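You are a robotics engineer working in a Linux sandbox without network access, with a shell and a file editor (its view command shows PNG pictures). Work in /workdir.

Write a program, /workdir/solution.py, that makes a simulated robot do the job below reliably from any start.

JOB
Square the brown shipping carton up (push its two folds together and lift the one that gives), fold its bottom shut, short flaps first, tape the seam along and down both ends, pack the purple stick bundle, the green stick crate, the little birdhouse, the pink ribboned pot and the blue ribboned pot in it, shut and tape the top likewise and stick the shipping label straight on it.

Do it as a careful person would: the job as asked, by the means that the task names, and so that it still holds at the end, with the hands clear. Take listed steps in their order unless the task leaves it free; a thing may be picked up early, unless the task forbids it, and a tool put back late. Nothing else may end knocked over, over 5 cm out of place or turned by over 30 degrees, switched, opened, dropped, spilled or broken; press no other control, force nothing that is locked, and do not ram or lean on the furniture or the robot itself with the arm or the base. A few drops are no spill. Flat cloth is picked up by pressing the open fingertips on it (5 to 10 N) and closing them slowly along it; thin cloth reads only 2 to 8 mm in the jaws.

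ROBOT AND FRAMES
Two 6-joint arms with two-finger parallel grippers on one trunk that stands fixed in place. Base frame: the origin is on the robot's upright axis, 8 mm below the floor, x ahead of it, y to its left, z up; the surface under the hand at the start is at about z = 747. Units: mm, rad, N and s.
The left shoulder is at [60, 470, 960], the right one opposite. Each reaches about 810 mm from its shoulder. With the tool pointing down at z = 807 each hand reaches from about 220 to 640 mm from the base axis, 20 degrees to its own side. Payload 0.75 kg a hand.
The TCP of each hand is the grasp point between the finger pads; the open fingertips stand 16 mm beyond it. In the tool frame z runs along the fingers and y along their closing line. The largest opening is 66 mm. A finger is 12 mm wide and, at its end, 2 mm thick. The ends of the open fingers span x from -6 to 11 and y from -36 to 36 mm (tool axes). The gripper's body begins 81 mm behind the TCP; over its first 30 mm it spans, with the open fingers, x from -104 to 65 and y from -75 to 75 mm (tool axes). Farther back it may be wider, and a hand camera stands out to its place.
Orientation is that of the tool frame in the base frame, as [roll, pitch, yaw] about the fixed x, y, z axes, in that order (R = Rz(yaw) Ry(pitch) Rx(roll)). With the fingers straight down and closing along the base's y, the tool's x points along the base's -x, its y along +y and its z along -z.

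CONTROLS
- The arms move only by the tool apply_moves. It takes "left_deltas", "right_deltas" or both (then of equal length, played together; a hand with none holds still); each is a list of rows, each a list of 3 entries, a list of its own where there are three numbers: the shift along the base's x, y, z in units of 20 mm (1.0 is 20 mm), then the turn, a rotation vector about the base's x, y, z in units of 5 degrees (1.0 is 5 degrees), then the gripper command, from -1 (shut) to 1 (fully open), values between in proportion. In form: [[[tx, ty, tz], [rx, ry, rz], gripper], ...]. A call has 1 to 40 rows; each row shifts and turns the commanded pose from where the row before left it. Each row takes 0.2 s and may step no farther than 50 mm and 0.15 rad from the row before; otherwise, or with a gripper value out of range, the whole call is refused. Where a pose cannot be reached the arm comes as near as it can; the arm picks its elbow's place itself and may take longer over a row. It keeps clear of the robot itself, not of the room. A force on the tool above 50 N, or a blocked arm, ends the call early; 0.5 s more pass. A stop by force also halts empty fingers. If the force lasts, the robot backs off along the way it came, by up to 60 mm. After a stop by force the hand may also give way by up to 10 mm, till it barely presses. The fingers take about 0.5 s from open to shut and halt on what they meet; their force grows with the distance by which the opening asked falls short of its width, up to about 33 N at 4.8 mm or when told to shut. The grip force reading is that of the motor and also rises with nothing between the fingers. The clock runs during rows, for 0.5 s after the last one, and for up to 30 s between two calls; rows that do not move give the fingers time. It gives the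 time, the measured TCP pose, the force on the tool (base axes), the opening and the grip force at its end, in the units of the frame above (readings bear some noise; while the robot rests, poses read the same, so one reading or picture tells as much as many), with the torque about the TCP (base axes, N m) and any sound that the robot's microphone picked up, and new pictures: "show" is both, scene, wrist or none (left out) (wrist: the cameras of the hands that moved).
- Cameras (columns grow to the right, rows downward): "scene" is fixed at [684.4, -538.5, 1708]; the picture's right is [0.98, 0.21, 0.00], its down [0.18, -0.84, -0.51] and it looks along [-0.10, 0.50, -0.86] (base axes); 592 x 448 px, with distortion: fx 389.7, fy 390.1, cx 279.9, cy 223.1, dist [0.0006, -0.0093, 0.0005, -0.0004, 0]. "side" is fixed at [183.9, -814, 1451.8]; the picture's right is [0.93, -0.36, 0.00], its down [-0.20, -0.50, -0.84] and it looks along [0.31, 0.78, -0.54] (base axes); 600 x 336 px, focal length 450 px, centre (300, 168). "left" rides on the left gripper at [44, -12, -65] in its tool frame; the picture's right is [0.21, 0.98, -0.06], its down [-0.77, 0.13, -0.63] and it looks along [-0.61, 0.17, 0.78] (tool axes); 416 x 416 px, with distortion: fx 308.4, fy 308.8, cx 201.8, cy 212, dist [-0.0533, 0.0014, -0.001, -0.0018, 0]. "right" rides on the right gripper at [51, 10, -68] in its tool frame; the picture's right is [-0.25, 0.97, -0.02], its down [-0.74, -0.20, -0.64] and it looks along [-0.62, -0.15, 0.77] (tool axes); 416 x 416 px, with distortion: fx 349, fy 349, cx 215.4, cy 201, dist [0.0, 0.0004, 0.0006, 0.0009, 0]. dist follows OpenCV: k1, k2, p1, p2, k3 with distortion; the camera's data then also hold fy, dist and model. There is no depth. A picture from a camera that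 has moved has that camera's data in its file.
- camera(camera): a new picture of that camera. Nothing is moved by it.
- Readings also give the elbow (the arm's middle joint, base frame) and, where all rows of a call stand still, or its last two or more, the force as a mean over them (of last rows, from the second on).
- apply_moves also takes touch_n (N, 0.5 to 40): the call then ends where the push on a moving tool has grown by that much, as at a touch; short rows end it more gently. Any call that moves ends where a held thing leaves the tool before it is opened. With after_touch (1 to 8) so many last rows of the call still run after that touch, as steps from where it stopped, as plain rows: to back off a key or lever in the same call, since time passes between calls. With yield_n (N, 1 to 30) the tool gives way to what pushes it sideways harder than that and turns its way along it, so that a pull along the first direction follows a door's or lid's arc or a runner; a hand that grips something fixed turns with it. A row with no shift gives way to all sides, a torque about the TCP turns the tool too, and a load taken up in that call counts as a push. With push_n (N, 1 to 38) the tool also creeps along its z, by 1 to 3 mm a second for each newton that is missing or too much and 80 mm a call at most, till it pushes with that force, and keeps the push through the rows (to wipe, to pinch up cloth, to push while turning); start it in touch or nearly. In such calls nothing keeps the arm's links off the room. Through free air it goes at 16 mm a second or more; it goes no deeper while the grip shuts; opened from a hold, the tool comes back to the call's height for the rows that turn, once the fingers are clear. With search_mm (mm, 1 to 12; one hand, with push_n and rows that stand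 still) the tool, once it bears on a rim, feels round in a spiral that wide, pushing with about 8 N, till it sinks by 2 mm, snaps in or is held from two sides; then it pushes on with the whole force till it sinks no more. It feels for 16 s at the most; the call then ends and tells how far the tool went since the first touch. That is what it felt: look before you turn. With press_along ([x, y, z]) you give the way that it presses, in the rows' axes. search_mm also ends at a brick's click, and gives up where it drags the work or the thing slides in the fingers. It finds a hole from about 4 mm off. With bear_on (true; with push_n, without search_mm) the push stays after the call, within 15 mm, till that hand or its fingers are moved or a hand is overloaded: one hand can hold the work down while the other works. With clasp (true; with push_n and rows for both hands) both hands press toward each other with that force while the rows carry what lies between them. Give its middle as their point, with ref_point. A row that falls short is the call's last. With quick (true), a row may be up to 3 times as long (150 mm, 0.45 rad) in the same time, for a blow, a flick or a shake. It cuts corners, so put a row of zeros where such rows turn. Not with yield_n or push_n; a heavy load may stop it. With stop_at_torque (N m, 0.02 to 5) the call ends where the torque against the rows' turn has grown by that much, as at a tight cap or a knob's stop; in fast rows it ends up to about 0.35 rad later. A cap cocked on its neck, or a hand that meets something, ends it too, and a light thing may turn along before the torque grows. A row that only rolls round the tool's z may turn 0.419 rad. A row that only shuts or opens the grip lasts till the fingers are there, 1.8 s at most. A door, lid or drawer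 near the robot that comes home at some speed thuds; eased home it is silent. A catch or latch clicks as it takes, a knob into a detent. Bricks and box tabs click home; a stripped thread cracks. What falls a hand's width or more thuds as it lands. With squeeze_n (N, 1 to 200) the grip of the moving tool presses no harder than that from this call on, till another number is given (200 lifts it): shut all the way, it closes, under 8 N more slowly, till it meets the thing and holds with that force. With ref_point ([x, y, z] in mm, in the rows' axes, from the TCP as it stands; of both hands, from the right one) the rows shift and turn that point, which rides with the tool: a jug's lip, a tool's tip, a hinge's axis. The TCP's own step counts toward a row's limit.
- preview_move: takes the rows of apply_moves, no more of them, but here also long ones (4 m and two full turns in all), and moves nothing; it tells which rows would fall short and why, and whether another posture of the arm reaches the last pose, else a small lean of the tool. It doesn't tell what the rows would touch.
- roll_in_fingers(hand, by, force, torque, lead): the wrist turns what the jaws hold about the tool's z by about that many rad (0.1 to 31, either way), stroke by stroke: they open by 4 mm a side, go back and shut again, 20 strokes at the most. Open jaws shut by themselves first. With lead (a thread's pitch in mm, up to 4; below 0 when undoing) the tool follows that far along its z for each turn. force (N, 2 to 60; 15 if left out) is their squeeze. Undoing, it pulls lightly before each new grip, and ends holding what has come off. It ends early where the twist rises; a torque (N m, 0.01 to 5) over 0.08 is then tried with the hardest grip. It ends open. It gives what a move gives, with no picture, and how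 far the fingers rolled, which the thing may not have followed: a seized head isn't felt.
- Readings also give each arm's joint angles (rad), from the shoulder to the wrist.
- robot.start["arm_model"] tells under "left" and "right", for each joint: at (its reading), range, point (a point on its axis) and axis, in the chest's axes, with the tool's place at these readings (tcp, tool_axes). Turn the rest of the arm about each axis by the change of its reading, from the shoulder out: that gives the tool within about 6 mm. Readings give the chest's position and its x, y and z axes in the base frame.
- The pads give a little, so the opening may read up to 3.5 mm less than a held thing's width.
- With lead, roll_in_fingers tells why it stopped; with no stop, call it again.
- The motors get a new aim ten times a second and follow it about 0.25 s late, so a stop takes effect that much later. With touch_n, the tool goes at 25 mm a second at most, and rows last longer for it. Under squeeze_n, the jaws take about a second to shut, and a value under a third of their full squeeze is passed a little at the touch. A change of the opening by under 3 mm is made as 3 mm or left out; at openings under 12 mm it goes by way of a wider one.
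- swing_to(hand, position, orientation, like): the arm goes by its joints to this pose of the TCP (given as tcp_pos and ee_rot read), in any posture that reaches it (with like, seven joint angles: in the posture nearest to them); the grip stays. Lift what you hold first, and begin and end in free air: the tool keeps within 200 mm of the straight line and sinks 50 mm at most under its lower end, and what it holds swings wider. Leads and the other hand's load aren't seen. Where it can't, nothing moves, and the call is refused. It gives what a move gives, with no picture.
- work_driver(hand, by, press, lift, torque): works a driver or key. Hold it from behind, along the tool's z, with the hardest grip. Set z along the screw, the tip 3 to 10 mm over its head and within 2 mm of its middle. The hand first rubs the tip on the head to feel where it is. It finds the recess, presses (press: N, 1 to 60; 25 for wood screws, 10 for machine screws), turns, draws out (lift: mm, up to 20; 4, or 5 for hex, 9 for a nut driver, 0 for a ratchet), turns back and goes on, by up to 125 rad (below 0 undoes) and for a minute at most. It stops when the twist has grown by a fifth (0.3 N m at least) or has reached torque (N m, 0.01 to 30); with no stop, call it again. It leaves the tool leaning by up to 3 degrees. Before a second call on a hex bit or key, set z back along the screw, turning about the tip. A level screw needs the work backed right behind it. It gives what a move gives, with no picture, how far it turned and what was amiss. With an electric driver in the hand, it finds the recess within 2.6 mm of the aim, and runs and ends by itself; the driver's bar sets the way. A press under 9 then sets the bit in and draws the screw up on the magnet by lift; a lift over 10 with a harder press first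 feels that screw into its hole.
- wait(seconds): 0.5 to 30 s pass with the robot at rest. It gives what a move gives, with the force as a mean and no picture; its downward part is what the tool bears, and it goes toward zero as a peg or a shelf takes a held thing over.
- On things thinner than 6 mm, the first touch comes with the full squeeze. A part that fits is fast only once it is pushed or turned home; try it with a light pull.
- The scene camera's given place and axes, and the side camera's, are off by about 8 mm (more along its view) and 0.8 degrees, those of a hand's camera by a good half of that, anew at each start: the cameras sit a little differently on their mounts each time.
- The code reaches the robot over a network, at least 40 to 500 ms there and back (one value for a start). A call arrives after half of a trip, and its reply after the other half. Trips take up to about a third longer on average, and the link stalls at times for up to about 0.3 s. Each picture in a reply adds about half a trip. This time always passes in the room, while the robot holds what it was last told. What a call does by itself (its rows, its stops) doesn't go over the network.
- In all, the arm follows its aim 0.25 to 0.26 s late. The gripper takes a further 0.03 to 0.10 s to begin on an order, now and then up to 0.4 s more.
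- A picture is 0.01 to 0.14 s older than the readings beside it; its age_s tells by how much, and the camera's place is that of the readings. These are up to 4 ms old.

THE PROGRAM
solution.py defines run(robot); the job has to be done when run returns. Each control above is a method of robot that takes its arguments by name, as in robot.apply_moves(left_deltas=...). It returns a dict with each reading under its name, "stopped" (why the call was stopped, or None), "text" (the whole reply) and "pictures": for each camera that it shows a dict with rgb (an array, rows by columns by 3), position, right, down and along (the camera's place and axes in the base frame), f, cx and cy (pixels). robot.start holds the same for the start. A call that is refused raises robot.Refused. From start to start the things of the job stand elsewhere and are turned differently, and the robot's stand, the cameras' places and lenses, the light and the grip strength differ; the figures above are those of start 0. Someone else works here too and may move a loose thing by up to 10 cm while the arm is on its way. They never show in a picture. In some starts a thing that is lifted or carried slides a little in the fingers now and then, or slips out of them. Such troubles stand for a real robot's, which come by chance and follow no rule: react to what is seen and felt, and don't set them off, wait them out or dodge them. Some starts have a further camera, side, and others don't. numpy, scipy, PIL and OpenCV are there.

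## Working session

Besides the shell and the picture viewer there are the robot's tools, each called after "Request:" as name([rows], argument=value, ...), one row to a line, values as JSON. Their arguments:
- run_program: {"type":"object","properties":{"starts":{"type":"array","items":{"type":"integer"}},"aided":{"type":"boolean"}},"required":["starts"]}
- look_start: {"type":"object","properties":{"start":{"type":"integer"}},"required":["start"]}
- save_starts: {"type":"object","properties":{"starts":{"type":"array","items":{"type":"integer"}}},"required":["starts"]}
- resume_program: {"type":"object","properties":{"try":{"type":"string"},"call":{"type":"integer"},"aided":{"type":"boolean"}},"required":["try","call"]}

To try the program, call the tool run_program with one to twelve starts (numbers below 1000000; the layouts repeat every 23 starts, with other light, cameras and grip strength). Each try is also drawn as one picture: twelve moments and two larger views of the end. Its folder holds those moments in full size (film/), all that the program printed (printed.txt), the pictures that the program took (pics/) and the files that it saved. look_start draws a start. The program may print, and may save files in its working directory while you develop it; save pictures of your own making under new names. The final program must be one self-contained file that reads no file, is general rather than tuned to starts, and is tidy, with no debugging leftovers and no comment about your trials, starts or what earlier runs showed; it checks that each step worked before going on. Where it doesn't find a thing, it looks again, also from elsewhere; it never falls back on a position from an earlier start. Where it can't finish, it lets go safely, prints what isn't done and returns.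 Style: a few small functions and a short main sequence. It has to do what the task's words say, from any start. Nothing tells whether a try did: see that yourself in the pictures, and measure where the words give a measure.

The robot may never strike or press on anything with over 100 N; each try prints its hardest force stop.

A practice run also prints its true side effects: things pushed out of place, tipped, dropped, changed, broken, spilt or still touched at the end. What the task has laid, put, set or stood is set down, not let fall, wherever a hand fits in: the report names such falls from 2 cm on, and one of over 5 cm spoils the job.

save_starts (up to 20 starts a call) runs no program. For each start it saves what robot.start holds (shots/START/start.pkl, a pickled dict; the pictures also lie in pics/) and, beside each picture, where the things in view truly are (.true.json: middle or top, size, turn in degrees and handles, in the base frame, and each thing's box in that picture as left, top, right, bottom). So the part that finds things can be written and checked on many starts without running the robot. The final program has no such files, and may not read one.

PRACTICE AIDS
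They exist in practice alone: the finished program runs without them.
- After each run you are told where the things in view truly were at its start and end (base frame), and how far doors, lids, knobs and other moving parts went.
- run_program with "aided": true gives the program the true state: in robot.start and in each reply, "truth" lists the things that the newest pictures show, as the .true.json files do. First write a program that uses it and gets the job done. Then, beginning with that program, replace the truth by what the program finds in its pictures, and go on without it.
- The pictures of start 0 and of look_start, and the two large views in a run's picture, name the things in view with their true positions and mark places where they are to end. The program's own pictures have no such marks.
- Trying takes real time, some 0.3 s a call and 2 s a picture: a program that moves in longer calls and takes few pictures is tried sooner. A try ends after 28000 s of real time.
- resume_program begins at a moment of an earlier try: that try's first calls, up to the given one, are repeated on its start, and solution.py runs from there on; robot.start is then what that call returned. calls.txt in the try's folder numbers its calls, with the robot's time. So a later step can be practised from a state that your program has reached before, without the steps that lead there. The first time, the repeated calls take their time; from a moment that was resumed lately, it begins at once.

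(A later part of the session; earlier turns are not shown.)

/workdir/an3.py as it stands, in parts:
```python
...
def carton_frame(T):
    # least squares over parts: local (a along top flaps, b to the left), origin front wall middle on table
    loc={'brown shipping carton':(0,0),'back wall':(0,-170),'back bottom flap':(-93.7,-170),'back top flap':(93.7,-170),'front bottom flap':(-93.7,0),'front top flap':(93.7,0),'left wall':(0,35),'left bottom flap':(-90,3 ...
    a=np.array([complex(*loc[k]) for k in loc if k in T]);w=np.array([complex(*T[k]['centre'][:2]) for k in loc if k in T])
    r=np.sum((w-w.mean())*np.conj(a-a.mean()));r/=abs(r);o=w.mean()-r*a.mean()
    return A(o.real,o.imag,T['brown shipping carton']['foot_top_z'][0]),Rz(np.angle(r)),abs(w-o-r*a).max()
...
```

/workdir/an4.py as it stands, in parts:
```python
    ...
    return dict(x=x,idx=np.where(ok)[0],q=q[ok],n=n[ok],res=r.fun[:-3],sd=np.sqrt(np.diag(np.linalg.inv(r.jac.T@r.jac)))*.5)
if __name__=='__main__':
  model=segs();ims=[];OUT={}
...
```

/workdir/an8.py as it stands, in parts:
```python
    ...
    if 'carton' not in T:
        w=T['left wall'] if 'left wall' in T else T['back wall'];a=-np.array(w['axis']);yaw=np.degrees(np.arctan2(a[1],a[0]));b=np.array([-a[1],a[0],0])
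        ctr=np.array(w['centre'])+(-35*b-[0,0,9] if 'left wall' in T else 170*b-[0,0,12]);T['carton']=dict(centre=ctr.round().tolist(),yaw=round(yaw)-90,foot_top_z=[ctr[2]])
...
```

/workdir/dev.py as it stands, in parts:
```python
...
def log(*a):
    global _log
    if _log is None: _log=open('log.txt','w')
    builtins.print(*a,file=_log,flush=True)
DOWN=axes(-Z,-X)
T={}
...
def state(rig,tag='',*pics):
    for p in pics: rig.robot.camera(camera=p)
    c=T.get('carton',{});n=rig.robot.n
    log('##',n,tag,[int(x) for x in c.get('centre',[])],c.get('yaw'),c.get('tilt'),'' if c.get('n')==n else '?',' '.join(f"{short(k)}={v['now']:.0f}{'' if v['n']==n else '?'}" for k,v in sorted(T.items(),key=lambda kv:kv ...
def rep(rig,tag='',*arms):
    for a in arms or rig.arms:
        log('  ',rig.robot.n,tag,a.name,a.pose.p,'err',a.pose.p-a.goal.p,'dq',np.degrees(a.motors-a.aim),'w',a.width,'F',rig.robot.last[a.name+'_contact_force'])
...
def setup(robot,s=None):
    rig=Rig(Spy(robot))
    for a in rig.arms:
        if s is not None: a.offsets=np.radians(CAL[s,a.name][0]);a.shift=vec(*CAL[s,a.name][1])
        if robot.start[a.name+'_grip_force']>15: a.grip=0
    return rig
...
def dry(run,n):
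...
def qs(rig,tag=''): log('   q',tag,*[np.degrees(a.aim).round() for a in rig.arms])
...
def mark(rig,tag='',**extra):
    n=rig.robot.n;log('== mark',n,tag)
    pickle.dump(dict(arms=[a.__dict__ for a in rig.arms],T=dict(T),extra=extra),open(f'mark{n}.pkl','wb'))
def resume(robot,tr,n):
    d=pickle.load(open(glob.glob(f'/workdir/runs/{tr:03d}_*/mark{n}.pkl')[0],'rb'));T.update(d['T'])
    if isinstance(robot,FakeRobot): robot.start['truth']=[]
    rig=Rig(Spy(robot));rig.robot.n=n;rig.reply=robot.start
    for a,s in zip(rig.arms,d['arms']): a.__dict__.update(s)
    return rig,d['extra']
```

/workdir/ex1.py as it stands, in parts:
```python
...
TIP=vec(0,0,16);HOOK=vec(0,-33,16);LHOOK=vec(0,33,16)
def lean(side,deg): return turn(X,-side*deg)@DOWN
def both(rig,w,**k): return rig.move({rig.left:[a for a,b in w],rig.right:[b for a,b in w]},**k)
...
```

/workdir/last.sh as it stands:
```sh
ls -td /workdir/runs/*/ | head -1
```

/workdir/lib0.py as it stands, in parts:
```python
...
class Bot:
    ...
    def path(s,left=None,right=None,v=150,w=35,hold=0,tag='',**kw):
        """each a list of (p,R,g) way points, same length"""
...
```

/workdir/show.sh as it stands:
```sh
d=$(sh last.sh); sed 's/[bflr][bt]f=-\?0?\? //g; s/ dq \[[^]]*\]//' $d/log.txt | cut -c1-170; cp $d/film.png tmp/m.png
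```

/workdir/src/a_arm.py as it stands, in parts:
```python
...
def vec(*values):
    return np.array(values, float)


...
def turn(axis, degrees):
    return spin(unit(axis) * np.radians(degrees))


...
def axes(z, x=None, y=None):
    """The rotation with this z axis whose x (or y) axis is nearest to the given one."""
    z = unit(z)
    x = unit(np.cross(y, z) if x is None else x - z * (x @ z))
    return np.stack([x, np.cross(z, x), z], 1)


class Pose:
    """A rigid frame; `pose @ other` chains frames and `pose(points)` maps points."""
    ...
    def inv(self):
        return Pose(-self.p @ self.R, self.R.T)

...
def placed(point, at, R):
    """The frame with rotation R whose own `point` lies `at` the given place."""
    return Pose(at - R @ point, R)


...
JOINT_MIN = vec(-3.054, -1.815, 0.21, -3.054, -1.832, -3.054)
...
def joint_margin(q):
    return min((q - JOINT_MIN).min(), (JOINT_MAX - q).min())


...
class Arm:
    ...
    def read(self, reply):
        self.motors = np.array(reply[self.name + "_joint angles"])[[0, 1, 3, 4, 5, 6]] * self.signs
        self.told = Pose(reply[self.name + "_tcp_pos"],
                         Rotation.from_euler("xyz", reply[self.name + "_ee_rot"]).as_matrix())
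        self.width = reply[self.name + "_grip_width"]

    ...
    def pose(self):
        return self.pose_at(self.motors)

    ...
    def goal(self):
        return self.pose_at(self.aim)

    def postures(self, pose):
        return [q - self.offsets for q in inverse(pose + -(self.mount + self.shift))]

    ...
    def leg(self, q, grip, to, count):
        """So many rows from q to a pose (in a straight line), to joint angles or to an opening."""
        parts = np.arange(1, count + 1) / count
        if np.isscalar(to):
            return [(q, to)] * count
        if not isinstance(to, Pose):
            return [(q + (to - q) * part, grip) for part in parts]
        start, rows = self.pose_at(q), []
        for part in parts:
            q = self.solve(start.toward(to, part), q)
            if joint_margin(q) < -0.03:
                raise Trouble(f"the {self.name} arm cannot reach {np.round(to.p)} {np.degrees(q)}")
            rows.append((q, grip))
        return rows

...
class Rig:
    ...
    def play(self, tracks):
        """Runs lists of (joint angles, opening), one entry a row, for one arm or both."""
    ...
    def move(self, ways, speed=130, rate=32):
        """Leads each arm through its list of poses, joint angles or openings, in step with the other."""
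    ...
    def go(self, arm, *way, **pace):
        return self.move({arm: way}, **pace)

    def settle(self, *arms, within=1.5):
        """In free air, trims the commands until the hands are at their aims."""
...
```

View /workdir/tmp/m.png

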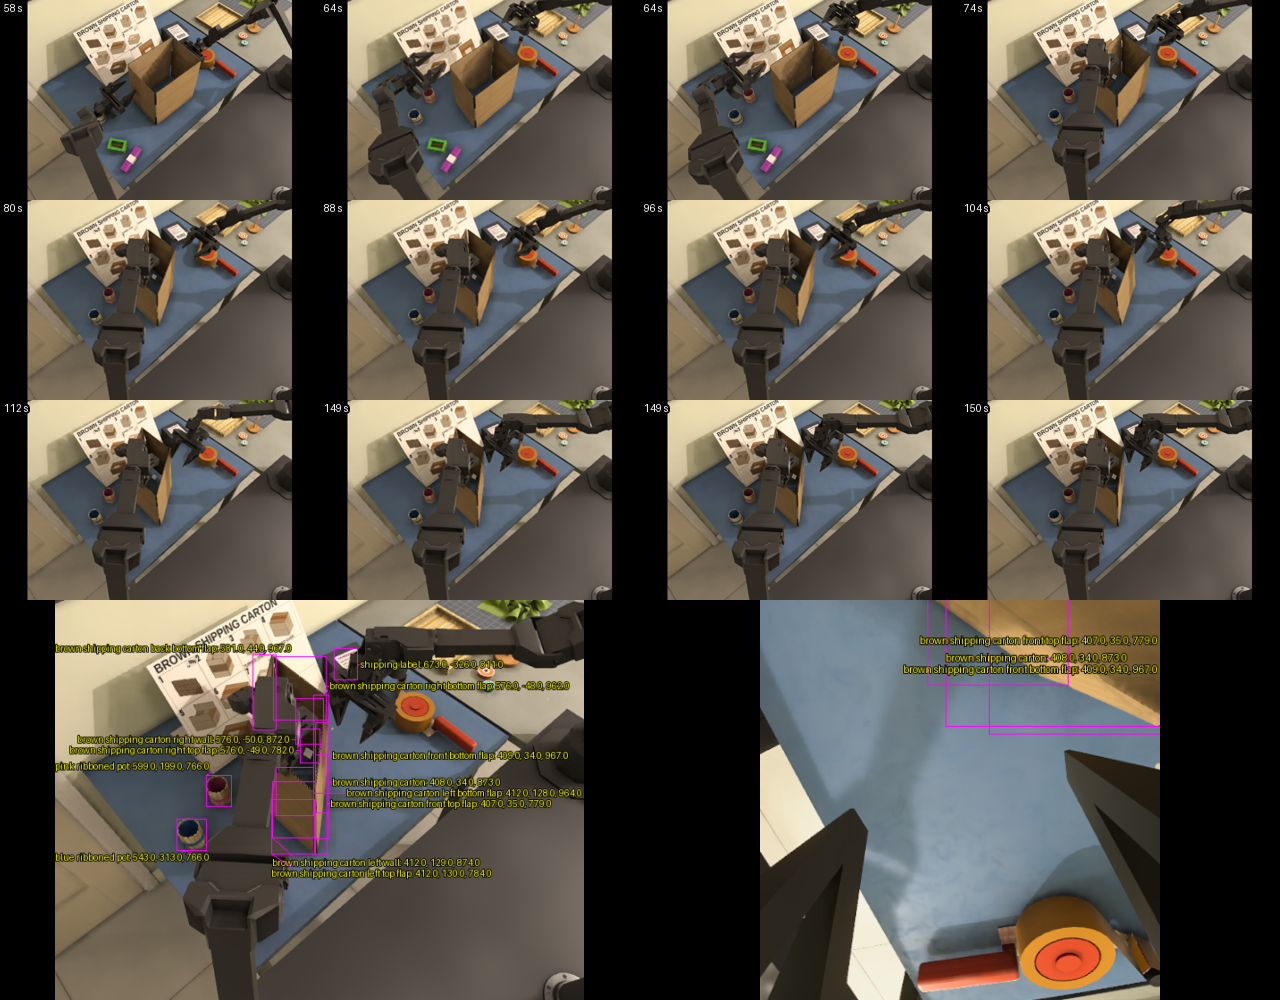

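```bash
cd /workdir && cat > solution.py <<'E'
import sys; sys.path.insert(0,'/workdir')
from ex1 import *
def run(robot):
    rig,_=resume(robot,21,58);L,R=rig.arms;zt=735
    l,r=vec(*T['left wall']['centre']),vec(*T['right wall']['centre']);c=(l+r)/2;B=Pose((*c[:2],zt+137+47),axes(Z,y=l-r))
    def push(side,ang,w,r=72):
        a=np.radians(ang);return B@placed(vec(0,side*w/2,16),vec(0,side*(120-r*np.sin(a)+2*np.cos(a)),r*np.cos(a)+2*np.sin(a)),lean(side,np.interp(ang,[0,20,90,150],[0,0,25,10])))
    pair=lambda a,w:(push(1,a,w),push(-1,a,w))
    both(rig,[(40,40),[p+Z*70 for p in pair(0,4)]]);rig.settle(L,R);both(rig,[pair(0,4),(0,0),(0,0)],speed=50);state(rig,'held','side','scene');qs(rig);rep(rig)
    both(rig,[pair(a,4) for a in(7,15)],speed=30);state(rig,'15','side','scene');rep(rig)
    both(rig,[(14,14),pair(25,14)],speed=30);state(rig,'25','side','scene');rep(rig)
    last=25
    for top in(45,70,90,110,130,150):
        both(rig,[pair(a,14) for a in np.linspace(last,top,8)],speed=50);state(rig,f'to {top}','side','scene');rep(rig)
        last=top-40
        both(rig,[(30,30)]+[pair(a,30) for a in np.linspace(top,last,6)],speed=50);state(rig,f'back','side','scene');mark(rig,B=B)
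        both(rig,[(14,14)])
if __name__=='__main__': dry(run,19)
E
python3 solution.py | tail -3
```

```text
## 109 back [332, 15, 872] -88.0 90 ? bbf=0? fbf=0? lbf=-0? rbf=0? btf=-0? ftf=0? ltf=0? rtf=-0? bw=98? lw=82? rw=82?
== mark 109 
```

Request:
resume_program(try="021_start19", call=58, aided=true)

```text
start 19: the program ran to its end; ended at 124 s after 52 calls; force stops 0; side effects: pc carton front bottom is still touched; pc carton left bottom is still touched; pc carton back bottom is still touched; pc carton right bottom is still touched; picture: runs/024_start19/film.png
truly, at the start (base frame, mm): brown shipping carton middle [426.0, 81.0, 737.0], turned -95.0 degrees; purple stick bundle middle [285.0, 307.0, 747.0], turned -72.0 degrees; brown shipping carton inside top [381.0, 85.0, 824.0], turned -95.0 degrees; green stick crate middle [371.0, 316.0, 751.0], turned -141.0 degrees; little birdhouse middle [620.0, -34.0, 766.0], turned -118.0 degrees; pink ribboned pot middle [599.0, 199.0, 766.0], turned 133.0 degrees; blue ribboned pot middle [535.0, 296.0, 766.0], turned -168.0 degrees; shipping label middle [673.0, -326.0, 811.0], turned -99.0 degrees; brown shipping carton back wall middle [411.0, -88.0, 747.0], turned to 178.0 degrees (shut 90.0, open 0.0); brown shipping carton back bottom flap middle [318.0, -80.0, 747.0], turned to 0.0 degrees (shut 90.0, open 0.0); brown shipping carton back top flap middle [505.0, -96.0, 747.0], turned to 0.0 degrees (shut 90.0, open 0.0); red tape gun middle [426.0, -342.0, 764.0], turned 0.0 degrees; brown shipping carton front bottom flap middle [332.0, 89.0, 737.0], turned to 0.0 degrees (shut 90.0, open 0.0); brown shipping carton front top flap middle [519.0, 74.0, 737.0],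 turned to 0.0 degrees (shut 90.0, open 0.0); brown shipping carton left wall middle [428.0, 116.0, 744.0], turned to 2.0 degrees (shut 90.0, open 0.0); brown shipping carton left bottom flap middle [339.0, 124.0, 744.0], turned to 0.0 degrees (shut 90.0, open 0.0)
truly, at the end (base frame, mm): brown shipping carton middle [356.0, 3.0, 872.0], turned -89.0 degrees; purple stick bundle middle [285.0, 307.0, 747.0], turned -72.0 degrees; brown shipping carton inside top [443.0, 4.0, 915.0], turned -89.0 degrees; green stick crate middle [371.0, 316.0, 751.0], turned -141.0 degrees; little birdhouse middle [620.0, -34.0, 766.0], turned -118.0 degrees; pink ribboned pot middle [599.0, 199.0, 766.0], turned 133.0 degrees; blue ribboned pot middle [543.0, 313.0, 766.0], turned -175.0 degrees; shipping label middle [673.0, -326.0, 811.0], turned -99.0 degrees; brown shipping carton right bottom flap middle [443.0, -92.0, 883.0], turned to 142.7 degrees (shut 90.0, open 0.0); brown shipping carton left bottom flap middle [442.0, 100.0, 882.0], turned to 143.3 degrees (shut 90.0, open 0.0); brown shipping carton right wall middle [444.0, -118.0, 870.0], turned to 90.2 degrees (shut 90.0, open 0.0); brown shipping carton left wall middle [441.0, 126.0, 870.0], turned to 90.2 degrees (shut 90.0, open 0.0); brown shipping carton right top flap middle [442.0, -117.0, 780.0], turned to 1.0 degrees (shut 90.0, open 0.0); brown shipping carton left top flap middle [440.0, 127.0, 780.0], turned to -0.9 degrees (shut 90.0, open 0.0); brown shipping carton front top flap middle [353.0, 3.0, 778.0], turned to -0.9 degrees (shut 90.0, open 0.0); brown shipping carton back wall middle [529.0, 5.0, 868.0], turned to 89.8 degrees (shut 90.0, open 0.0)
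truly, parts that move: brown shipping carton back wall turns from 90 (shut) to 0 (open) degrees: 178 at the start, 89.8 to 178 on the way, 89.8 at the end; brown shipping carton back bottom flap turns from 90 (shut) to 0 (open) degrees: 0 at the start, -2 to 1.9 on the way, 1.9 at the end; brown shipping carton back top flap turns from 90 (shut) to 0 (open) degrees: 0 at the start, 0 to 0 on the way, 0 at the end; brown shipping carton front bottom flap turns from 90 (shut) to 0 (open) degrees: 0 at the start, -1.7 to 0 on the way, -1.5 at the end; brown shipping carton front top flap turns from 90 (shut) to 0 (open) degrees: 0 at the start, -2.1 to 0 on the way, -0.9 at the end; brown shipping carton left wall turns from 90 (shut) to 0 (open) degrees: 2 at the start, 2 to 90.2 on the way, 90.2 at the end; brown shipping carton left bottom flap turns from 90 (shut) to 0 (open) degrees: 0 at the start, 0 to 152.1 on the way, 143.3 at the end; brown shipping carton right bottom flap turns from 90 (shut) to 0 (open) degrees: 0 at the start, 0 to 167.8 on the way, 142.7 at the end
```

```bash
cd /workdir && sh show.sh
```

```text
## 62 held [328, 5, 872] -87.0 90  lbf=1 bw=92 lw=88 rw=88
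   q  [-45.  29.  58.   2.  94. -48.] [44. 31. 55.  1. 93. 42.]
   62  left [ 414.   125.4 1011.4] err [-0.1  0.4  4.4] w 2.6 F [17.4, -16.4, 7.5]
   62  right [ 421.6 -114.5 1008.5] err [-0.4  0.4  1.5] w 2.6 F [18.4, 17.0, 6.9]
## 65 15 [333, 4, 872] -86.0 90  lbf=10 rbf=8 bw=92 lw=88 rw=88
   65  left [ 417.8  112.2 1010.2] err [3.1 6.  5.2] w 3.6 F [-15.5, 21.6, -0.2]
   65  right [ 426.2 -104.3 1008.2] err [ 4.9 -8.1  3.1] w 3.6 F [-15.5, -22.0, -5.3]
## 68 25 [331, 5, 872] -87.0 90  lbf=21 rbf=21 bw=93 lw=87 rw=87
   68  left [ 417.4   93.  1004.7] err [2.2 3.2 3.4] w 14.2 F [-15.3, 19.8, -3.6]
   68  right [ 424.7  -84.4 1004.1] err [ 3.9 -4.5  2.8] w 14.5 F [-14.6, -20.5, -3.8]
## 71 to 45 [331, 5, 872] -87.0 90  lbf=40 rbf=40 bw=93 lw=87 rw=87
   71  left [417.4  73.9 994.7] err [1.5 2.9 6.5] w 14.2 F [17.1, -15.8, 7.9]
   71  right [423.7 -65.1 992.4] err [ 3.5 -4.1  4.2] w 14.2 F [17.4, 15.0, 7.2]
## 74 back [329, 12, 872] -87.0 90  lbf=18 rbf=18 bw=97 lw=83 rw=83
== mark 74 
## 78 to 70 [331, 9, 872] -89.0 90  bbf=-2 fbf=-2 lbf=62 rbf=64 bw=93 lw=87 rw=87
   78  left [419.8  58.8 972.2] err [3.5 2.6 9.3] w 13.9 F [15.9, -13.8, 7.6]
   78  right [421.7 -48.2 969.2] err [ 2.  -2.   6.3] w 14.2 F [15.5, 15.7, 5.2]
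## 81 back [330, 9, 872] -87.0 90  bbf=-2 fbf=-2 lbf=32 rbf=33 bw=96 lw=84 rw=84
== mark 81 
## 85 to 90 [331, 6, 872] -86.0 90  bbf=-2 fbf=-2 lbf=82 rbf=83 bw=92 lw=88 rw=88
   85  left [420.6  55.1 948.8] err [ 4.2  1.7 10.4] w 13.9 F [15.6, -12.2, 4.7]
   85  right [420.2 -43.3 946.4] err [0.6 0.1 8. ] w 13.9 F [12.7, 11.9, 4.7]
## 88 back [333, 1, 872] -86.0 90  bbf=-2 fbf=-2 lbf=44 rbf=48 bw=94 lw=86 rw=86
== mark 88 
## 92 to 110 [329, -1, 872] -84.0 90  bbf=-1 fbf=-2 lbf=106 rbf=101 bw=92 lw=88 rw=88
   92  left [417.6  55.4 918.4] err [ 1.3 -0.1  4.7] w 13.2 F [-11.2, 11.3, -0.8]
   92  right [419.1 -41.9 923.8] err [-0.5  3.6 10.1] w 13.2 F [-12.3, -11.2, 5.0]
## 95 back [331, 0, 872] -83.0 90  bbf=-1 fbf=-2 lbf=67 rbf=67 bw=93 lw=87 rw=87
== mark 95 
## 99 to 130 [330, -1, 872] -83.0 90  bbf=2 fbf=-2 lbf=115 rbf=109 bw=92 lw=88 rw=88
   99  left [419.1  60.5 909.4] err [ 3.1 -5.4 17.8] w 12.9 F [-2.6, 1.4, 11.1]
   99  right [422.2 -48.  914.9] err [ 2.2  7.9 23.3] w 13.2 F [1.2, 5.6, 16.2]
## 102 back [330, -1, 872] -83.0 90  bbf=2 fbf=-2 lbf=120 rbf=113 bw=92 lw=88 rw=88
== mark 102 
## 106 to 150 [354, 9, 872] -89.0 91  bbf=2? fbf=-2? lbf=152 rbf=168 ftf=-2 ltf=-1 rtf=1 bw=92 lw=88 rw=88
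   106  left [419.1  78.2 855.6] err [  3.6  -4.9 -19. ] w 13.9 F [-5.8, -4.5, 34.1]
   106  right [425.9 -69.3 853.1] err [  5.3   3.8 -21.5] w 11.9 F [-0.6, 4.1, 35.6]
## 109 back [356, 3, 872] -89.0 91  bbf=2? fbf=-2? lbf=151 rbf=154 ftf=-1 ltf=-1 rtf=1 bw=90 lw=90 rw=90
== mark 109 
```

View /workdir/tmp/m.png

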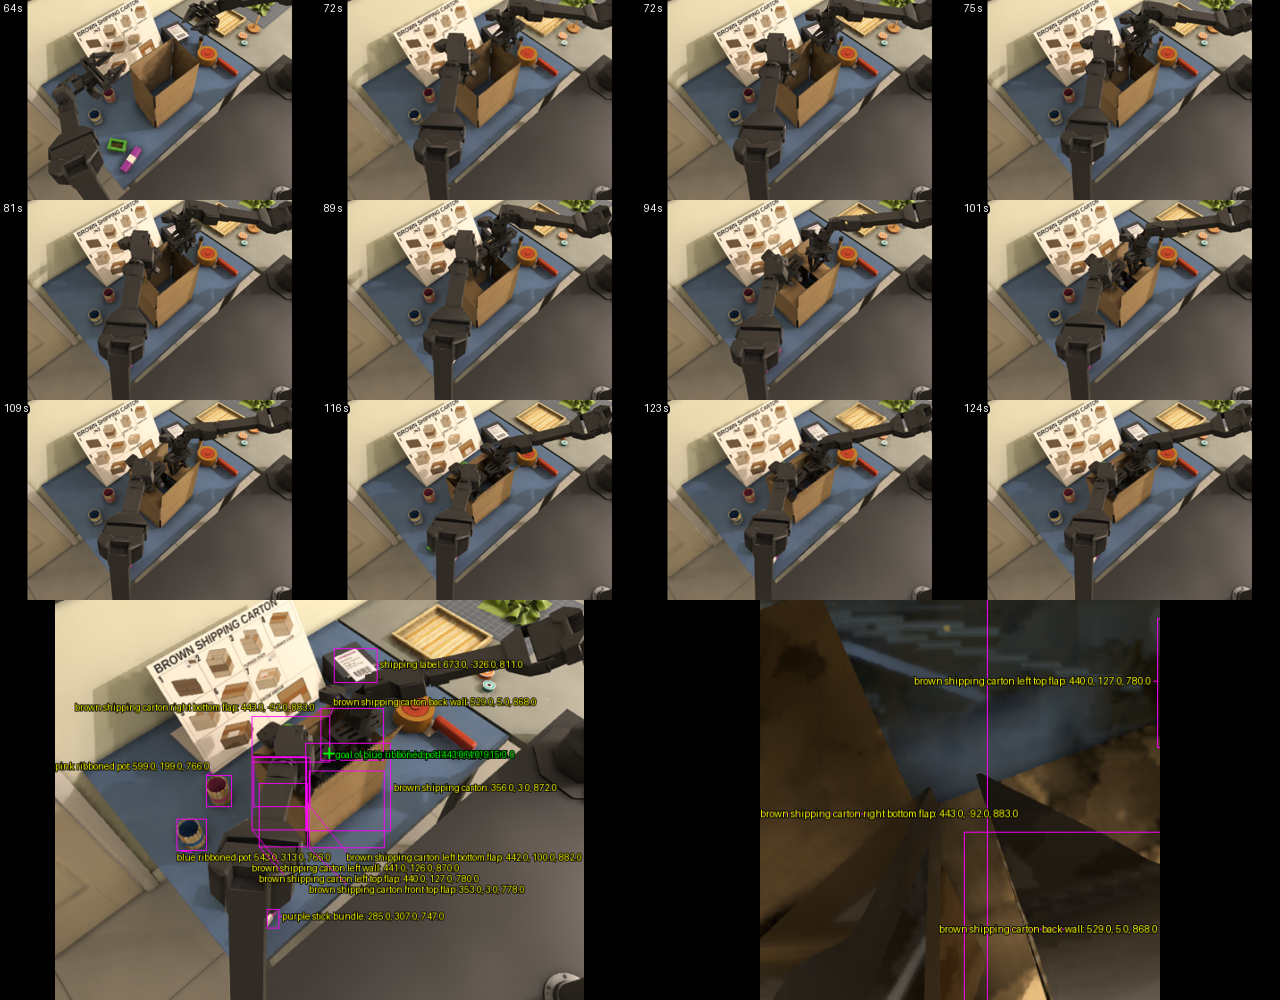

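```bash
cd /workdir && cat > solution.py <<'E'
import sys; sys.path.insert(0,'/workdir')
from ex1 import *
def run(robot):
    rig,e=resume(robot,24,95);L,R=rig.arms;B=e['B']
    def push(side,ang,w,r=72):
        a=np.radians(ang);return B@placed(vec(0,side*w/2,16),vec(0,side*(120-r*np.sin(a)+2*np.cos(a)),r*np.cos(a)+2*np.sin(a)),lean(side,np.interp(ang,[0,20,90,150],[0,0,25,10])))
    pair=lambda a,w:(push(1,a,w),push(-1,a,w))
    both(rig,[(L.goal+vec(0,20,100),R.goal+vec(0,-20,100))]);state(rig,'free','side','scene')
    rig.robot.wait(seconds=10);state(rig,'10s','side','scene')
    rig.robot.wait(seconds=30);state(rig,'40s','side','scene')
    l,r=vec(*T['left wall']['centre']),vec(*T['right wall']['centre']);c=(l+r)/2;B=Pose((*c[:2],B.p[2]),axes(Z,y=l-r))
    mark(rig,B=B)
    def over(side,ang,r=65):
        a=np.radians(ang);return B@placed(TIP,vec(0,side*(120-r*np.sin(a)+2*np.cos(a)),r*np.cos(a)+2*np.sin(a)),turn(X,side*np.interp(ang,[90,170],[0,30]))@turn(Z,-side*60)@DOWN)
    rig.go(R,R.goal+vec(0,-100,30))
    rig.go(L,0,over(1,60)+Z*60,over(1,60))
    for top in(120,135,150,165):
        way=[over(1,a) for a in np.linspace(60,top,8)]
        rig.go(L,*way,speed=60);state(rig,f'to {top}','left');rep(rig,'',L)
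        rig.go(L,*way[::-1],way[0]+Z*40,speed=80);state(rig,'back','left','side')
    rig.robot.wait(seconds=30);state(rig,'40s','side','scene')
    mark(rig,B=B)
if __name__=='__main__': dry(run,19)
E
python3 solution.py | tail -3
```

```text
## 129 40s [331, 0, 872] -83.0 90 ? bbf=-1? fbf=-2? lbf=67? rbf=67? btf=-0? ftf=0? ltf=0? rtf=-0? bw=93? lw=87? rw=87?
== mark 129 
```

Request:
resume_program(try="024_start19", call=95, aided=true)

```text
start 19: the program ran to its end; ended at 211 s after 34 calls; force stops 0; side effects: none; picture: runs/025_start19/film.png
truly, at the start (base frame, mm): brown shipping carton middle [426.0, 81.0, 737.0], turned -95.0 degrees; purple stick bundle middle [285.0, 307.0, 747.0], turned -72.0 degrees; brown shipping carton inside top [381.0, 85.0, 824.0], turned -95.0 degrees; green stick crate middle [371.0, 316.0, 751.0], turned -141.0 degrees; little birdhouse middle [620.0, -34.0, 766.0], turned -118.0 degrees; pink ribboned pot middle [599.0, 199.0, 766.0], turned 133.0 degrees; blue ribboned pot middle [535.0, 296.0, 766.0], turned -168.0 degrees; shipping label middle [673.0, -326.0, 811.0], turned -99.0 degrees; brown shipping carton back wall middle [411.0, -88.0, 747.0], turned to 178.0 degrees (shut 90.0, open 0.0); brown shipping carton back bottom flap middle [318.0, -80.0, 747.0], turned to 0.0 degrees (shut 90.0, open 0.0); brown shipping carton back top flap middle [505.0, -96.0, 747.0], turned to 0.0 degrees (shut 90.0, open 0.0); red tape gun middle [426.0, -342.0, 764.0], turned 0.0 degrees; brown shipping carton front bottom flap middle [332.0, 89.0, 737.0], turned to 0.0 degrees (shut 90.0, open 0.0); brown shipping carton front top flap middle [519.0, 74.0, 737.0], turned to 0.0 degrees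 (shut 90.0, open 0.0); brown shipping carton left wall middle [428.0, 116.0, 744.0], turned to 2.0 degrees (shut 90.0, open 0.0); brown shipping carton left bottom flap middle [339.0, 124.0, 744.0], turned to 0.0 degrees (shut 90.0, open 0.0)
truly, at the end (base frame, mm): brown shipping carton middle [326.0, 21.0, 872.0], turned -87.0 degrees; purple stick bundle middle [285.0, 307.0, 747.0], turned -72.0 degrees; brown shipping carton inside top [412.0, 26.0, 916.0], turned -87.0 degrees; green stick crate middle [371.0, 316.0, 751.0], turned -141.0 degrees; little birdhouse middle [620.0, -34.0, 766.0], turned -118.0 degrees; pink ribboned pot middle [599.0, 199.0, 766.0], turned 133.0 degrees; blue ribboned pot middle [543.0, 313.0, 766.0], turned -175.0 degrees; shipping label middle [673.0, -326.0, 811.0], turned -99.0 degrees; brown shipping carton left bottom flap middle [406.0, 102.0, 927.0], turned to 79.4 degrees (shut 90.0, open 0.0); brown shipping carton front bottom flap middle [325.0, 21.0, 966.0], turned to -1.4 degrees (shut 90.0, open 0.0); brown shipping carton back bottom flap middle [500.0, 24.0, 966.0], turned to -1.2 degrees (shut 90.0, open 0.0); brown shipping carton right bottom flap middle [419.0, -64.0, 944.0], turned to 54.4 degrees (shut 90.0, open 0.0); brown shipping carton left wall middle [406.0, 144.0, 872.0], turned to 87.5 degrees (shut 90.0, open 0.0); brown shipping carton back wall middle [500.0, 24.0, 872.0], turned to 92.5 degrees (shut 90.0, open 0.0); brown shipping carton right wall middle [420.0, -99.0, 872.0], turned to 87.5 degrees (shut 90.0, open 0.0); brown shipping carton left top flap middle [406.0, 144.0, 782.0], turned to 0.0 degrees (shut 90.0, open 0.0)
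truly, parts that move: brown shipping carton back wall turns from 90 (shut) to 0 (open) degrees: 178 at the start, 92.3 to 178 on the way, 92.5 at the end; brown shipping carton back bottom flap turns from 90 (shut) to 0 (open) degrees: 0 at the start, -2 to 0 on the way, -1.2 at the end; brown shipping carton back top flap turns from 90 (shut) to 0 (open) degrees: 0 at the start, 0 to 0.9 on the way, 0.5 at the end; brown shipping carton front bottom flap turns from 90 (shut) to 0 (open) degrees: 0 at the start, -1.7 to 0 on the way, -1.4 at the end; brown shipping carton front top flap turns from 90 (shut) to 0 (open) degrees: 0 at the start, 0 to 0.2 on the way, 0.2 at the end; brown shipping carton left wall turns from 90 (shut) to 0 (open) degrees: 2 at the start, 2 to 87.7 on the way, 87.5 at the end; brown shipping carton left bottom flap turns from 90 (shut) to 0 (open) degrees: 0 at the start, 0 to 139.4 on the way, 79.4 at the end; brown shipping carton right bottom flap turns from 90 (shut) to 0 (open) degrees: 0 at the start, 0 to 100.8 on the way, 54.4 at the end
```

```bash
cd /workdir && sh show.sh
```

```text
## 98 free [330, 1, 872] -83.0 90  bbf=-1 fbf=-2 lbf=56 rbf=55 bw=93 lw=87 rw=87
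## 101 10s [330, 1, 872] -83.0 90  bbf=-1 fbf=-2 lbf=56 rbf=55 bw=93 lw=87 rw=87
## 104 40s [330, 1, 872] -83.0 90  bbf=-1 fbf=-2 lbf=56 rbf=55 bw=93 lw=87 rw=87
== mark 104 
## 108 to 120 [329, 5, 872] -84.0 90  bbf=-1 fbf=-2 lbf=114 rbf=54 btf=1 bw=92 lw=88 rw=87?
   108  left [410.8  65.2 909.2] err [ 0.6 -0.5  5.3] w 0.0 F [-13.0, 16.4, -0.2]
## 111 back [330, 4, 872] -84.0 90  bbf=-1 fbf=-2 lbf=61 rbf=54 btf=1? bw=93 lw=87 rw=87
## 113 to 135 [325, 13, 872] -85.0 90  bbf=-1 fbf=-1 lbf=125 rbf=59 btf=1 bw=93 lw=87 rw=87?
   113  left [410.4  72.9 897. ] err [ 1.2 -1.2  7.3] w 0.0 F [-17.3, 22.4, -0.3]
## 116 back [328, 6, 872] -85.0 90  bbf=-1 fbf=-1 lbf=68 rbf=54 btf=1? bw=93 lw=87 rw=87
## 118 to 150 [323, 18, 872] -85.0 90  bbf=-1 fbf=-1 lbf=136 rbf=73 btf=1 bw=93 lw=87 rw=87?
   118  left [409.2  83.5 886.5] err [ 1.3 -2.1  8. ] w 0.0 F [-15.8, 22.2, 1.4]
## 121 back [327, 12, 872] -86.0 90  bbf=-1 fbf=-1 lbf=75 rbf=54 btf=1? bw=93 lw=87 rw=87
## 123 to 165 [321, 35, 872] -87.0 90  bbf=-1 fbf=-1 lbf=139 rbf=90 bw=92 lw=88 rw=87?
   123  left [408.2  98.  879.2] err [ 2.  -1.6  8.4] w 0.0 F [-13.0, 17.3, 3.8]
## 126 back [326, 21, 872] -87.0 90  bbf=-1 fbf=-1 lbf=79 rbf=54 bw=92 lw=88 rw=88
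## 129 40s [326, 21, 872] -87.0 90  bbf=-1 fbf=-1 lbf=79 rbf=54 bw=92 lw=88 rw=88
== mark 129 
```

```bash
cd /workdir && cat >> ex1.py <<'E'
def boxframe(z):
    c=T['carton'];R=turn(Z,(c['yaw']+180)%180-90);f=vec(*c['centre'])
    s=np.sign((vec(*T['back wall']['centre'])-f)@R[:,0])
    return Pose((*(f+R[:,0]*86.5*s)[:2],z),R)
E
cat > solution.py <<'E'
import sys; sys.path.insert(0,'/workdir')
from ex1 import *
def run(robot):
    rig,e=resume(robot,25,104);L,R=rig.arms;B=boxframe(735+187.5);log(B.p,B.yaw,e['B'].p)
    across=turn(Z,-90)@DOWN   # tool y = +X
    def strad(tau,w,h=-6,s=55): return B@placed(vec(0,-w/2,16),vec(87-s,-62,h),turn(Y,-tau)@across)
    hold=B@placed(TIP,vec(0,60,-8),lean(1,30))
    rig.move({L:[0,hold+Z*80],R:[66,strad(0,66,130,45)]});rig.settle(L,R)
    both(rig,[(hold+Z*45,strad(0,66,45,50)),(hold,strad(0,66,-8))],speed=60);state(rig,'down','side','scene');rep(rig);qs(rig)
    mark(rig,'down',B=B)
    for tau,w in((15,66),(25,60),(35,50),(35,42),(35,34),(35,28)):
        rig.play({R:[(q,w) for q,_ in R.leg(R.aim,w,strad(tau,w,-8),3)]});state(rig,f'{tau} {w}','side','scene');rep(rig,'',R)
    mark(rig,'caught',B=B)
    def long(sgn,ang,R,v,r=68,pt=TIP,d=2):
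        a=np.radians(ang);return B@placed(pt,vec(sgn*(87-r*np.sin(a)+d*np.cos(a)),v,r*np.cos(a)+d*np.sin(a)),R)
    la=turn(X,-12)@turn(Z,90)@DOWN
    rig.go(L,hold+vec(-10,40,100));state(rig,'left off','side','scene')
    rig.go(L,long(1,35,la,70)+Z*60,long(1,35,la,70),long(1,50,la,70),speed=80);state(rig,'left on','side','scene')
    rig.go(R,45,R.goal@Pose((0,0,-110)));state(rig,'right off','side','scene')
    rig.go(L,*[long(1,a,la,70) for a in(60,70,80,90,98)],speed=60);state(rig,'back shut','side','scene');rep(rig)
    mark(rig,'back shut',B=B)
if __name__=='__main__': dry(run,19)
E
python3 solution.py | tail -3
```

```text
   138  right [ 394.8  -53.5 1025.7] err [0. 0. 0.] dq [0. 0. 0. 0. 0. 0.] w 30.4 F [0.2, 0.3, -0.1]
== mark 138 back shut
```

Request:
resume_program(try="025_start19", call=104, aided=true)

```text
start 19: the program ran to its end; ended at 178 s after 38 calls; force stops 0; side effects: pc carton left bottom is still touched; pc carton back bottom is still touched; picture: runs/026_start19/film.png
truly, at the start (base frame, mm): brown shipping carton middle [426.0, 81.0, 737.0], turned -95.0 degrees; purple stick bundle middle [285.0, 307.0, 747.0], turned -72.0 degrees; brown shipping carton inside top [381.0, 85.0, 824.0], turned -95.0 degrees; green stick crate middle [371.0, 316.0, 751.0], turned -141.0 degrees; little birdhouse middle [620.0, -34.0, 766.0], turned -118.0 degrees; pink ribboned pot middle [599.0, 199.0, 766.0], turned 133.0 degrees; blue ribboned pot middle [535.0, 296.0, 766.0], turned -168.0 degrees; shipping label middle [673.0, -326.0, 811.0], turned -99.0 degrees; brown shipping carton back wall middle [411.0, -88.0, 747.0], turned to 178.0 degrees (shut 90.0, open 0.0); brown shipping carton back bottom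 flap middle [318.0, -80.0, 747.0], turned to 0.0 degrees (shut 90.0, open 0.0); brown shipping carton back top flap middle [505.0, -96.0, 747.0], turned to 0.0 degrees (shut 90.0, open 0.0); red tape gun middle [426.0, -342.0, 764.0], turned 0.0 degrees; brown shipping carton front bottom flap middle [332.0, 89.0, 737.0], turned to 0.0 degrees (shut 90.0, open 0.0); brown shipping carton front top flap middle [519.0, 74.0, 737.0], turned to 0.0 degrees (shut 90.0, open 0.0); brown shipping carton left wall middle [428.0, 116.0, 744.0], turned to 2.0 degrees (shut 90.0, open 0.0); brown shipping carton left bottom flap middle [339.0, 124.0, 744.0], turned to 0.0 degrees (shut 90.0, open 0.0)
truly, at the end (base frame, mm): brown shipping carton middle [298.0, 27.0, 872.0], turned -87.0 degrees; purple stick bundle middle [285.0, 307.0, 747.0], turned -72.0 degrees; brown shipping carton inside top [385.0, 31.0, 916.0], turned -87.0 degrees; green stick crate middle [371.0, 316.0, 751.0], turned -141.0 degrees; pink ribboned pot middle [599.0, 199.0, 766.0], turned 133.0 degrees; blue ribboned pot middle [543.0, 313.0, 766.0], turned -175.0 degrees; shipping label middle [673.0, -326.0, 811.0], turned -99.0 degrees; brown shipping carton left bottom flap middle [379.0, 107.0, 921.0], turned to 86.7 degrees (shut 90.0, open 0.0); brown shipping carton back bottom flap middle [471.0, 29.0, 966.0], turned to 0.3 degrees (shut 90.0, open 0.0); brown shipping carton right bottom flap middle [390.0, -58.0, 944.0], turned to 54.5 degrees (shut 90.0, open 0.0); brown shipping carton back wall middle [472.0, 29.0, 872.0], turned to 92.3 degrees (shut 90.0, open 0.0); brown shipping carton left wall middle [379.0, 150.0, 872.0], turned to 87.7 degrees (shut 90.0, open 0.0); brown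 shipping carton front bottom flap middle [297.0, 27.0, 966.0], turned to -1.1 degrees (shut 90.0, open 0.0); brown shipping carton right wall middle [391.0, -93.0, 872.0], turned to 87.7 degrees (shut 90.0, open 0.0); brown shipping carton left top flap middle [379.0, 150.0, 782.0], turned to 0.0 degrees (shut 90.0, open 0.0); brown shipping carton back top flap middle [471.0, 29.0, 778.0], turned to 0.7 degrees (shut 90.0, open 0.0)
truly, parts that move: brown shipping carton back wall turns from 90 (shut) to 0 (open) degrees: 178 at the start, 90.9 to 178 on the way, 92.3 at the end; brown shipping carton back bottom flap turns from 90 (shut) to 0 (open) degrees: 0 at the start, -0.7 to 0.4 on the way, 0.3 at the end; brown shipping carton back top flap turns from 90 (shut) to 0 (open) degrees: 0 at the start, 0 to 0.7 on the way, 0.7 at the end; brown shipping carton front bottom flap turns from 90 (shut) to 0 (open) degrees: 0 at the start, -5.3 to 0 on the way, -1.1 at the end; brown shipping carton front top flap turns from 90 (shut) to 0 (open) degrees: 0 at the start, 0 to 0.2 on the way, 0.2 at the end; brown shipping carton left wall turns from 90 (shut) to 0 (open) degrees: 2 at the start, 2 to 89.1 on the way, 87.7 at the end; brown shipping carton left bottom flap turns from 90 (shut) to 0 (open) degrees: 0 at the start, 0 to 93 on the way, 86.7 at the end; brown shipping carton right bottom flap turns from 90 (shut) to 0 (open) degrees: 66.6 at the start, 54.5 to 91.1 on the way, 54.5 at the end
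```

```bash
cd /workdir && sh show.sh
```

```text
[415.9  11.5 922.5] 7.0 [417.    6.5 919. ]
## 112 down [345, 6, 872] -81.0 90  fbf=-1 lbf=92 rbf=91 bw=92 lw=88 rw=88
   112  left [409.6  78.1 932.6] err [ 2.1 -0.9  4.2] w 0.0 F [5.5, -2.5, 8.0]
   112  right [470.3 -64.5 934. ] err [-2.9 -7.6  9.4] w 65.3 F [-7.1, -8.2, 21.2]
   q  [-41.  22.  90. -25.  49. -36.] [ 45.  62.  12.   1. 105. 127.]
== mark 112 down
## 115 15 66 [351, 7, 872] -78.0 90  fbf=-1 lbf=93 rbf=71 bw=92 lw=88 rw=88
   115  right [491.3 -33.9 968.3] err [ 8.6  8.8 29.8] w 66.0 F [21.9, 22.6, 5.9]
## 118 25 60 [348, 6, 872] -78.0 90  fbf=-1 lbf=93 rbf=77 bw=92 lw=88 rw=88
   118  right [482.3 -33.8 964.7] err [ 6.9  9.8 23. ] w 59.7 F [16.4, 19.3, 4.1]
## 121 35 50 [344, 6, 872] -80.0 90  fbf=-4 lbf=93 rbf=81 bw=92 lw=88 rw=88
   121  right [470.3 -36.4 959.2] err [ 3.9  8.4 17.3] w 49.5 F [13.2, 17.4, 4.1]
## 124 35 42 [343, 6, 872] -81.0 90  fbf=-4 lbf=93 rbf=81 bw=92 lw=88 rw=88
   124  right [467.5 -37.5 957. ] err [ 4.4  7.7 17.4] w 41.2 F [13.4, 18.1, 2.8]
## 127 35 34 [341, 6, 872] -82.0 90  fbf=-5 lbf=93 rbf=81 bw=91 lw=89 rw=89
   127  right [464.4 -38.8 954. ] err [ 4.5  6.8 16.6] w 34.3 F [13.0, 17.2, 2.1]
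## 130 35 28 [340, 6, 872] -83.0 90  fbf=-5 lbf=93 rbf=80 bw=91 lw=89 rw=89
   130  right [463.  -38.6 954.9] err [ 5.5  7.2 19.3] w 28.4 F [12.0, 15.8, 2.7]
== mark 130 caught
## 133 left off [337, 13, 872] -84.0 90  fbf=-3 lbf=56 rbf=81 btf=1 bw=92 lw=88 rw=88
## 136 left on [337, 13, 872] -84.0 90  fbf=-3 lbf=56 rbf=81 btf=1 bw=92 lw=88 rw=88
## 139 right off [306, 21, 872] -89.0 90  fbf=-1 lbf=56 rbf=55 btf=1 bw=92 lw=88 rw=88
## 142 back shut [298, 27, 872] -87.0 90  fbf=-1 lbf=87 rbf=54 btf=1 bw=92 lw=88 rw=88
   142  left [426.7  85.7 939.8] err [ 0.5 -0.9  9.1] w 0.0 F [3.3, -3.1, 10.9]
   142  right [ 395.7  -51.  1031.2] err [0.9 2.5 5.4] w 45.5 F [0.5, 0.7, -7.1]
== mark 142 back shut
```

View /workdir/tmp/m.png

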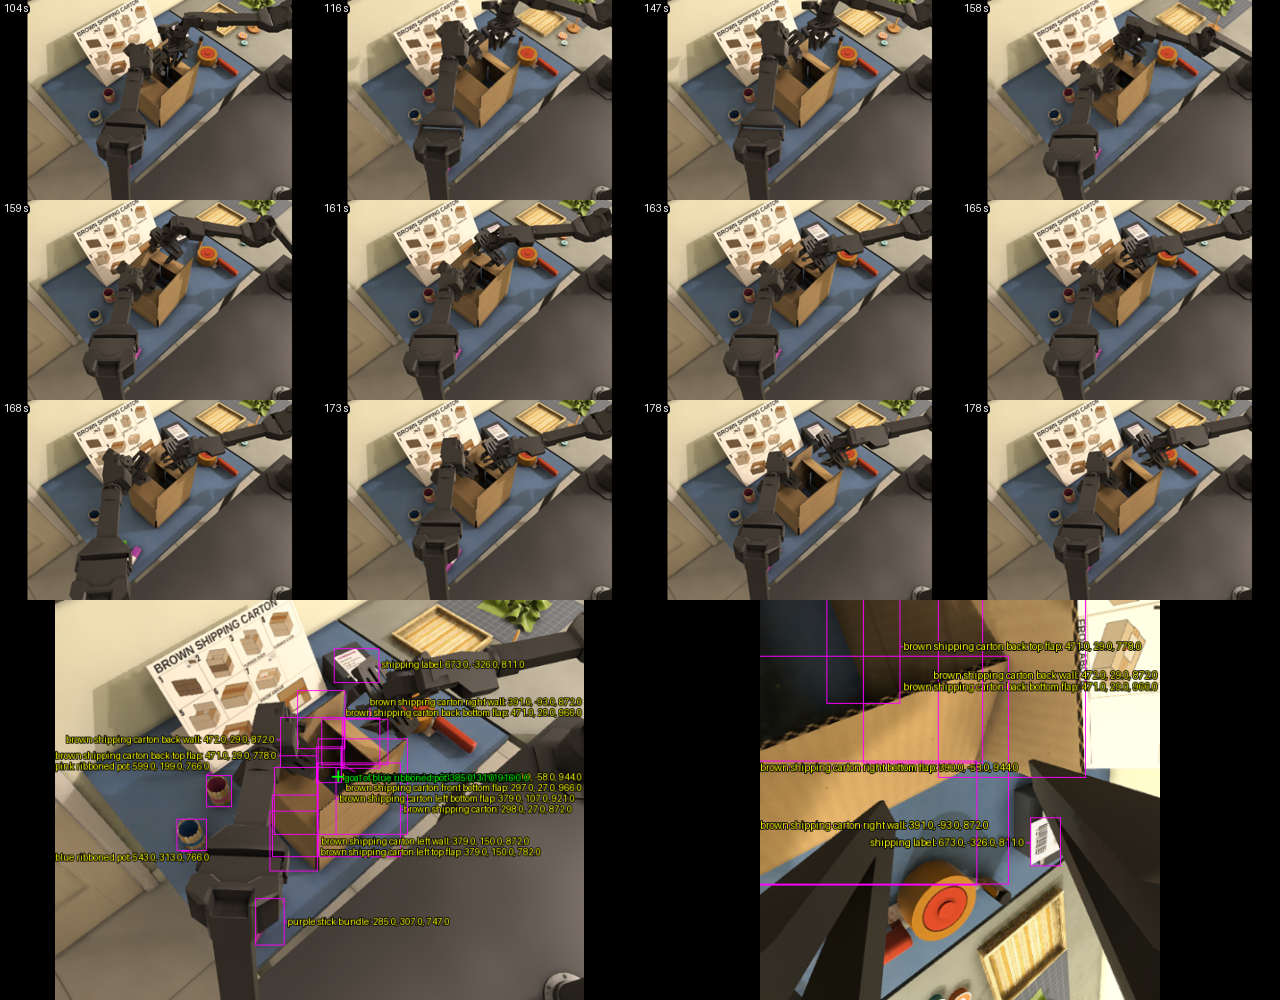

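```bash
cd /workdir && python3 - <<'E'
s=open('src/a_arm.py').read()
s=s.replace("if joint_margin(q) < -0.03:","if joint_margin(q) < -0.03 or q[2] < JOINT_MIN[2] + 0.02:")
open('src/a_arm.py','w').write(s)
E
cat cam.py; cat > solution.py <<'E'
import sys; sys.path.insert(0,'/workdir')
from ex1 import *
def run(robot):
    rig=setup(robot,19);L,R=rig.arms
    p=robot.start['pictures']['left'];mount=L.told.inv@Pose(p['position'],np.array([p['right'],p['down'],p['along']]).T)
    c=vec(330,-130,1000)
    cam=Pose(c+vec(0,330,90),axes(-Y,y=-Z))
    q=max(L.postures(cam@mount.inv),key=joint_margin);log(np.degrees(q))
    rig.go(L,q)
    rig.go(R,Pose(c,DOWN))
    for a in(0,-90,90):
        rig.go(R,Pose(c,DOWN),Pose(c,turn(Z,a)@DOWN));rig.settle(L,R);rig.robot.camera(camera='left')
        pickle.dump((R.pose.inv@L.pose@mount).__dict__,open(f'rel{rig.robot.n}.pkl','wb'))
    rig.go(R,0,0,0);rig.robot.camera(camera='left');pickle.dump((R.pose.inv@L.pose@mount).__dict__,open(f'rel{rig.robot.n}.pkl','wb'))
if __name__=='__main__': dry(run,19)
E
python3 solution.py | tail -3
```

```text
import numpy as np,cv2
def project(p,P):
    P=np.asarray(P,float);d=P-np.asarray(p['position'])
    z=d@np.asarray(p['along']);x=d@np.asarray(p['right'])/z;y=d@np.asarray(p['down'])/z
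    if 'dist' in p:
        k1,k2,p1,p2,k3=p['dist'];r=x*x+y*y;s=1+k1*r+k2*r*r+k3*r**3
        x,y=x*s+2*p1*x*y+p2*(r+2*x*x),y*s+p1*(r+2*y*y)+2*p2*x*y
    return np.stack([p['cx']+p['f']*x,p['cy']+p.get('fy',p['f'])*y],-1)
def ortho(p,z,x0=100,x1=1000,y0=-700,y1=600,res=2):
    X,Y=np.meshgrid(np.arange(x1,x0,-res),np.arange(y1,y0,-res),indexing='ij')
    uv=project(p,np.stack([X,Y,np.full(X.shape,z)],-1)).astype(np.float32)
    return cv2.remap(p['rgb'],uv[...,0],uv[...,1],cv2.INTER_LINEAR)
[ -36.4   21.9  124.5 -138.6  104.8  -11.5]
```

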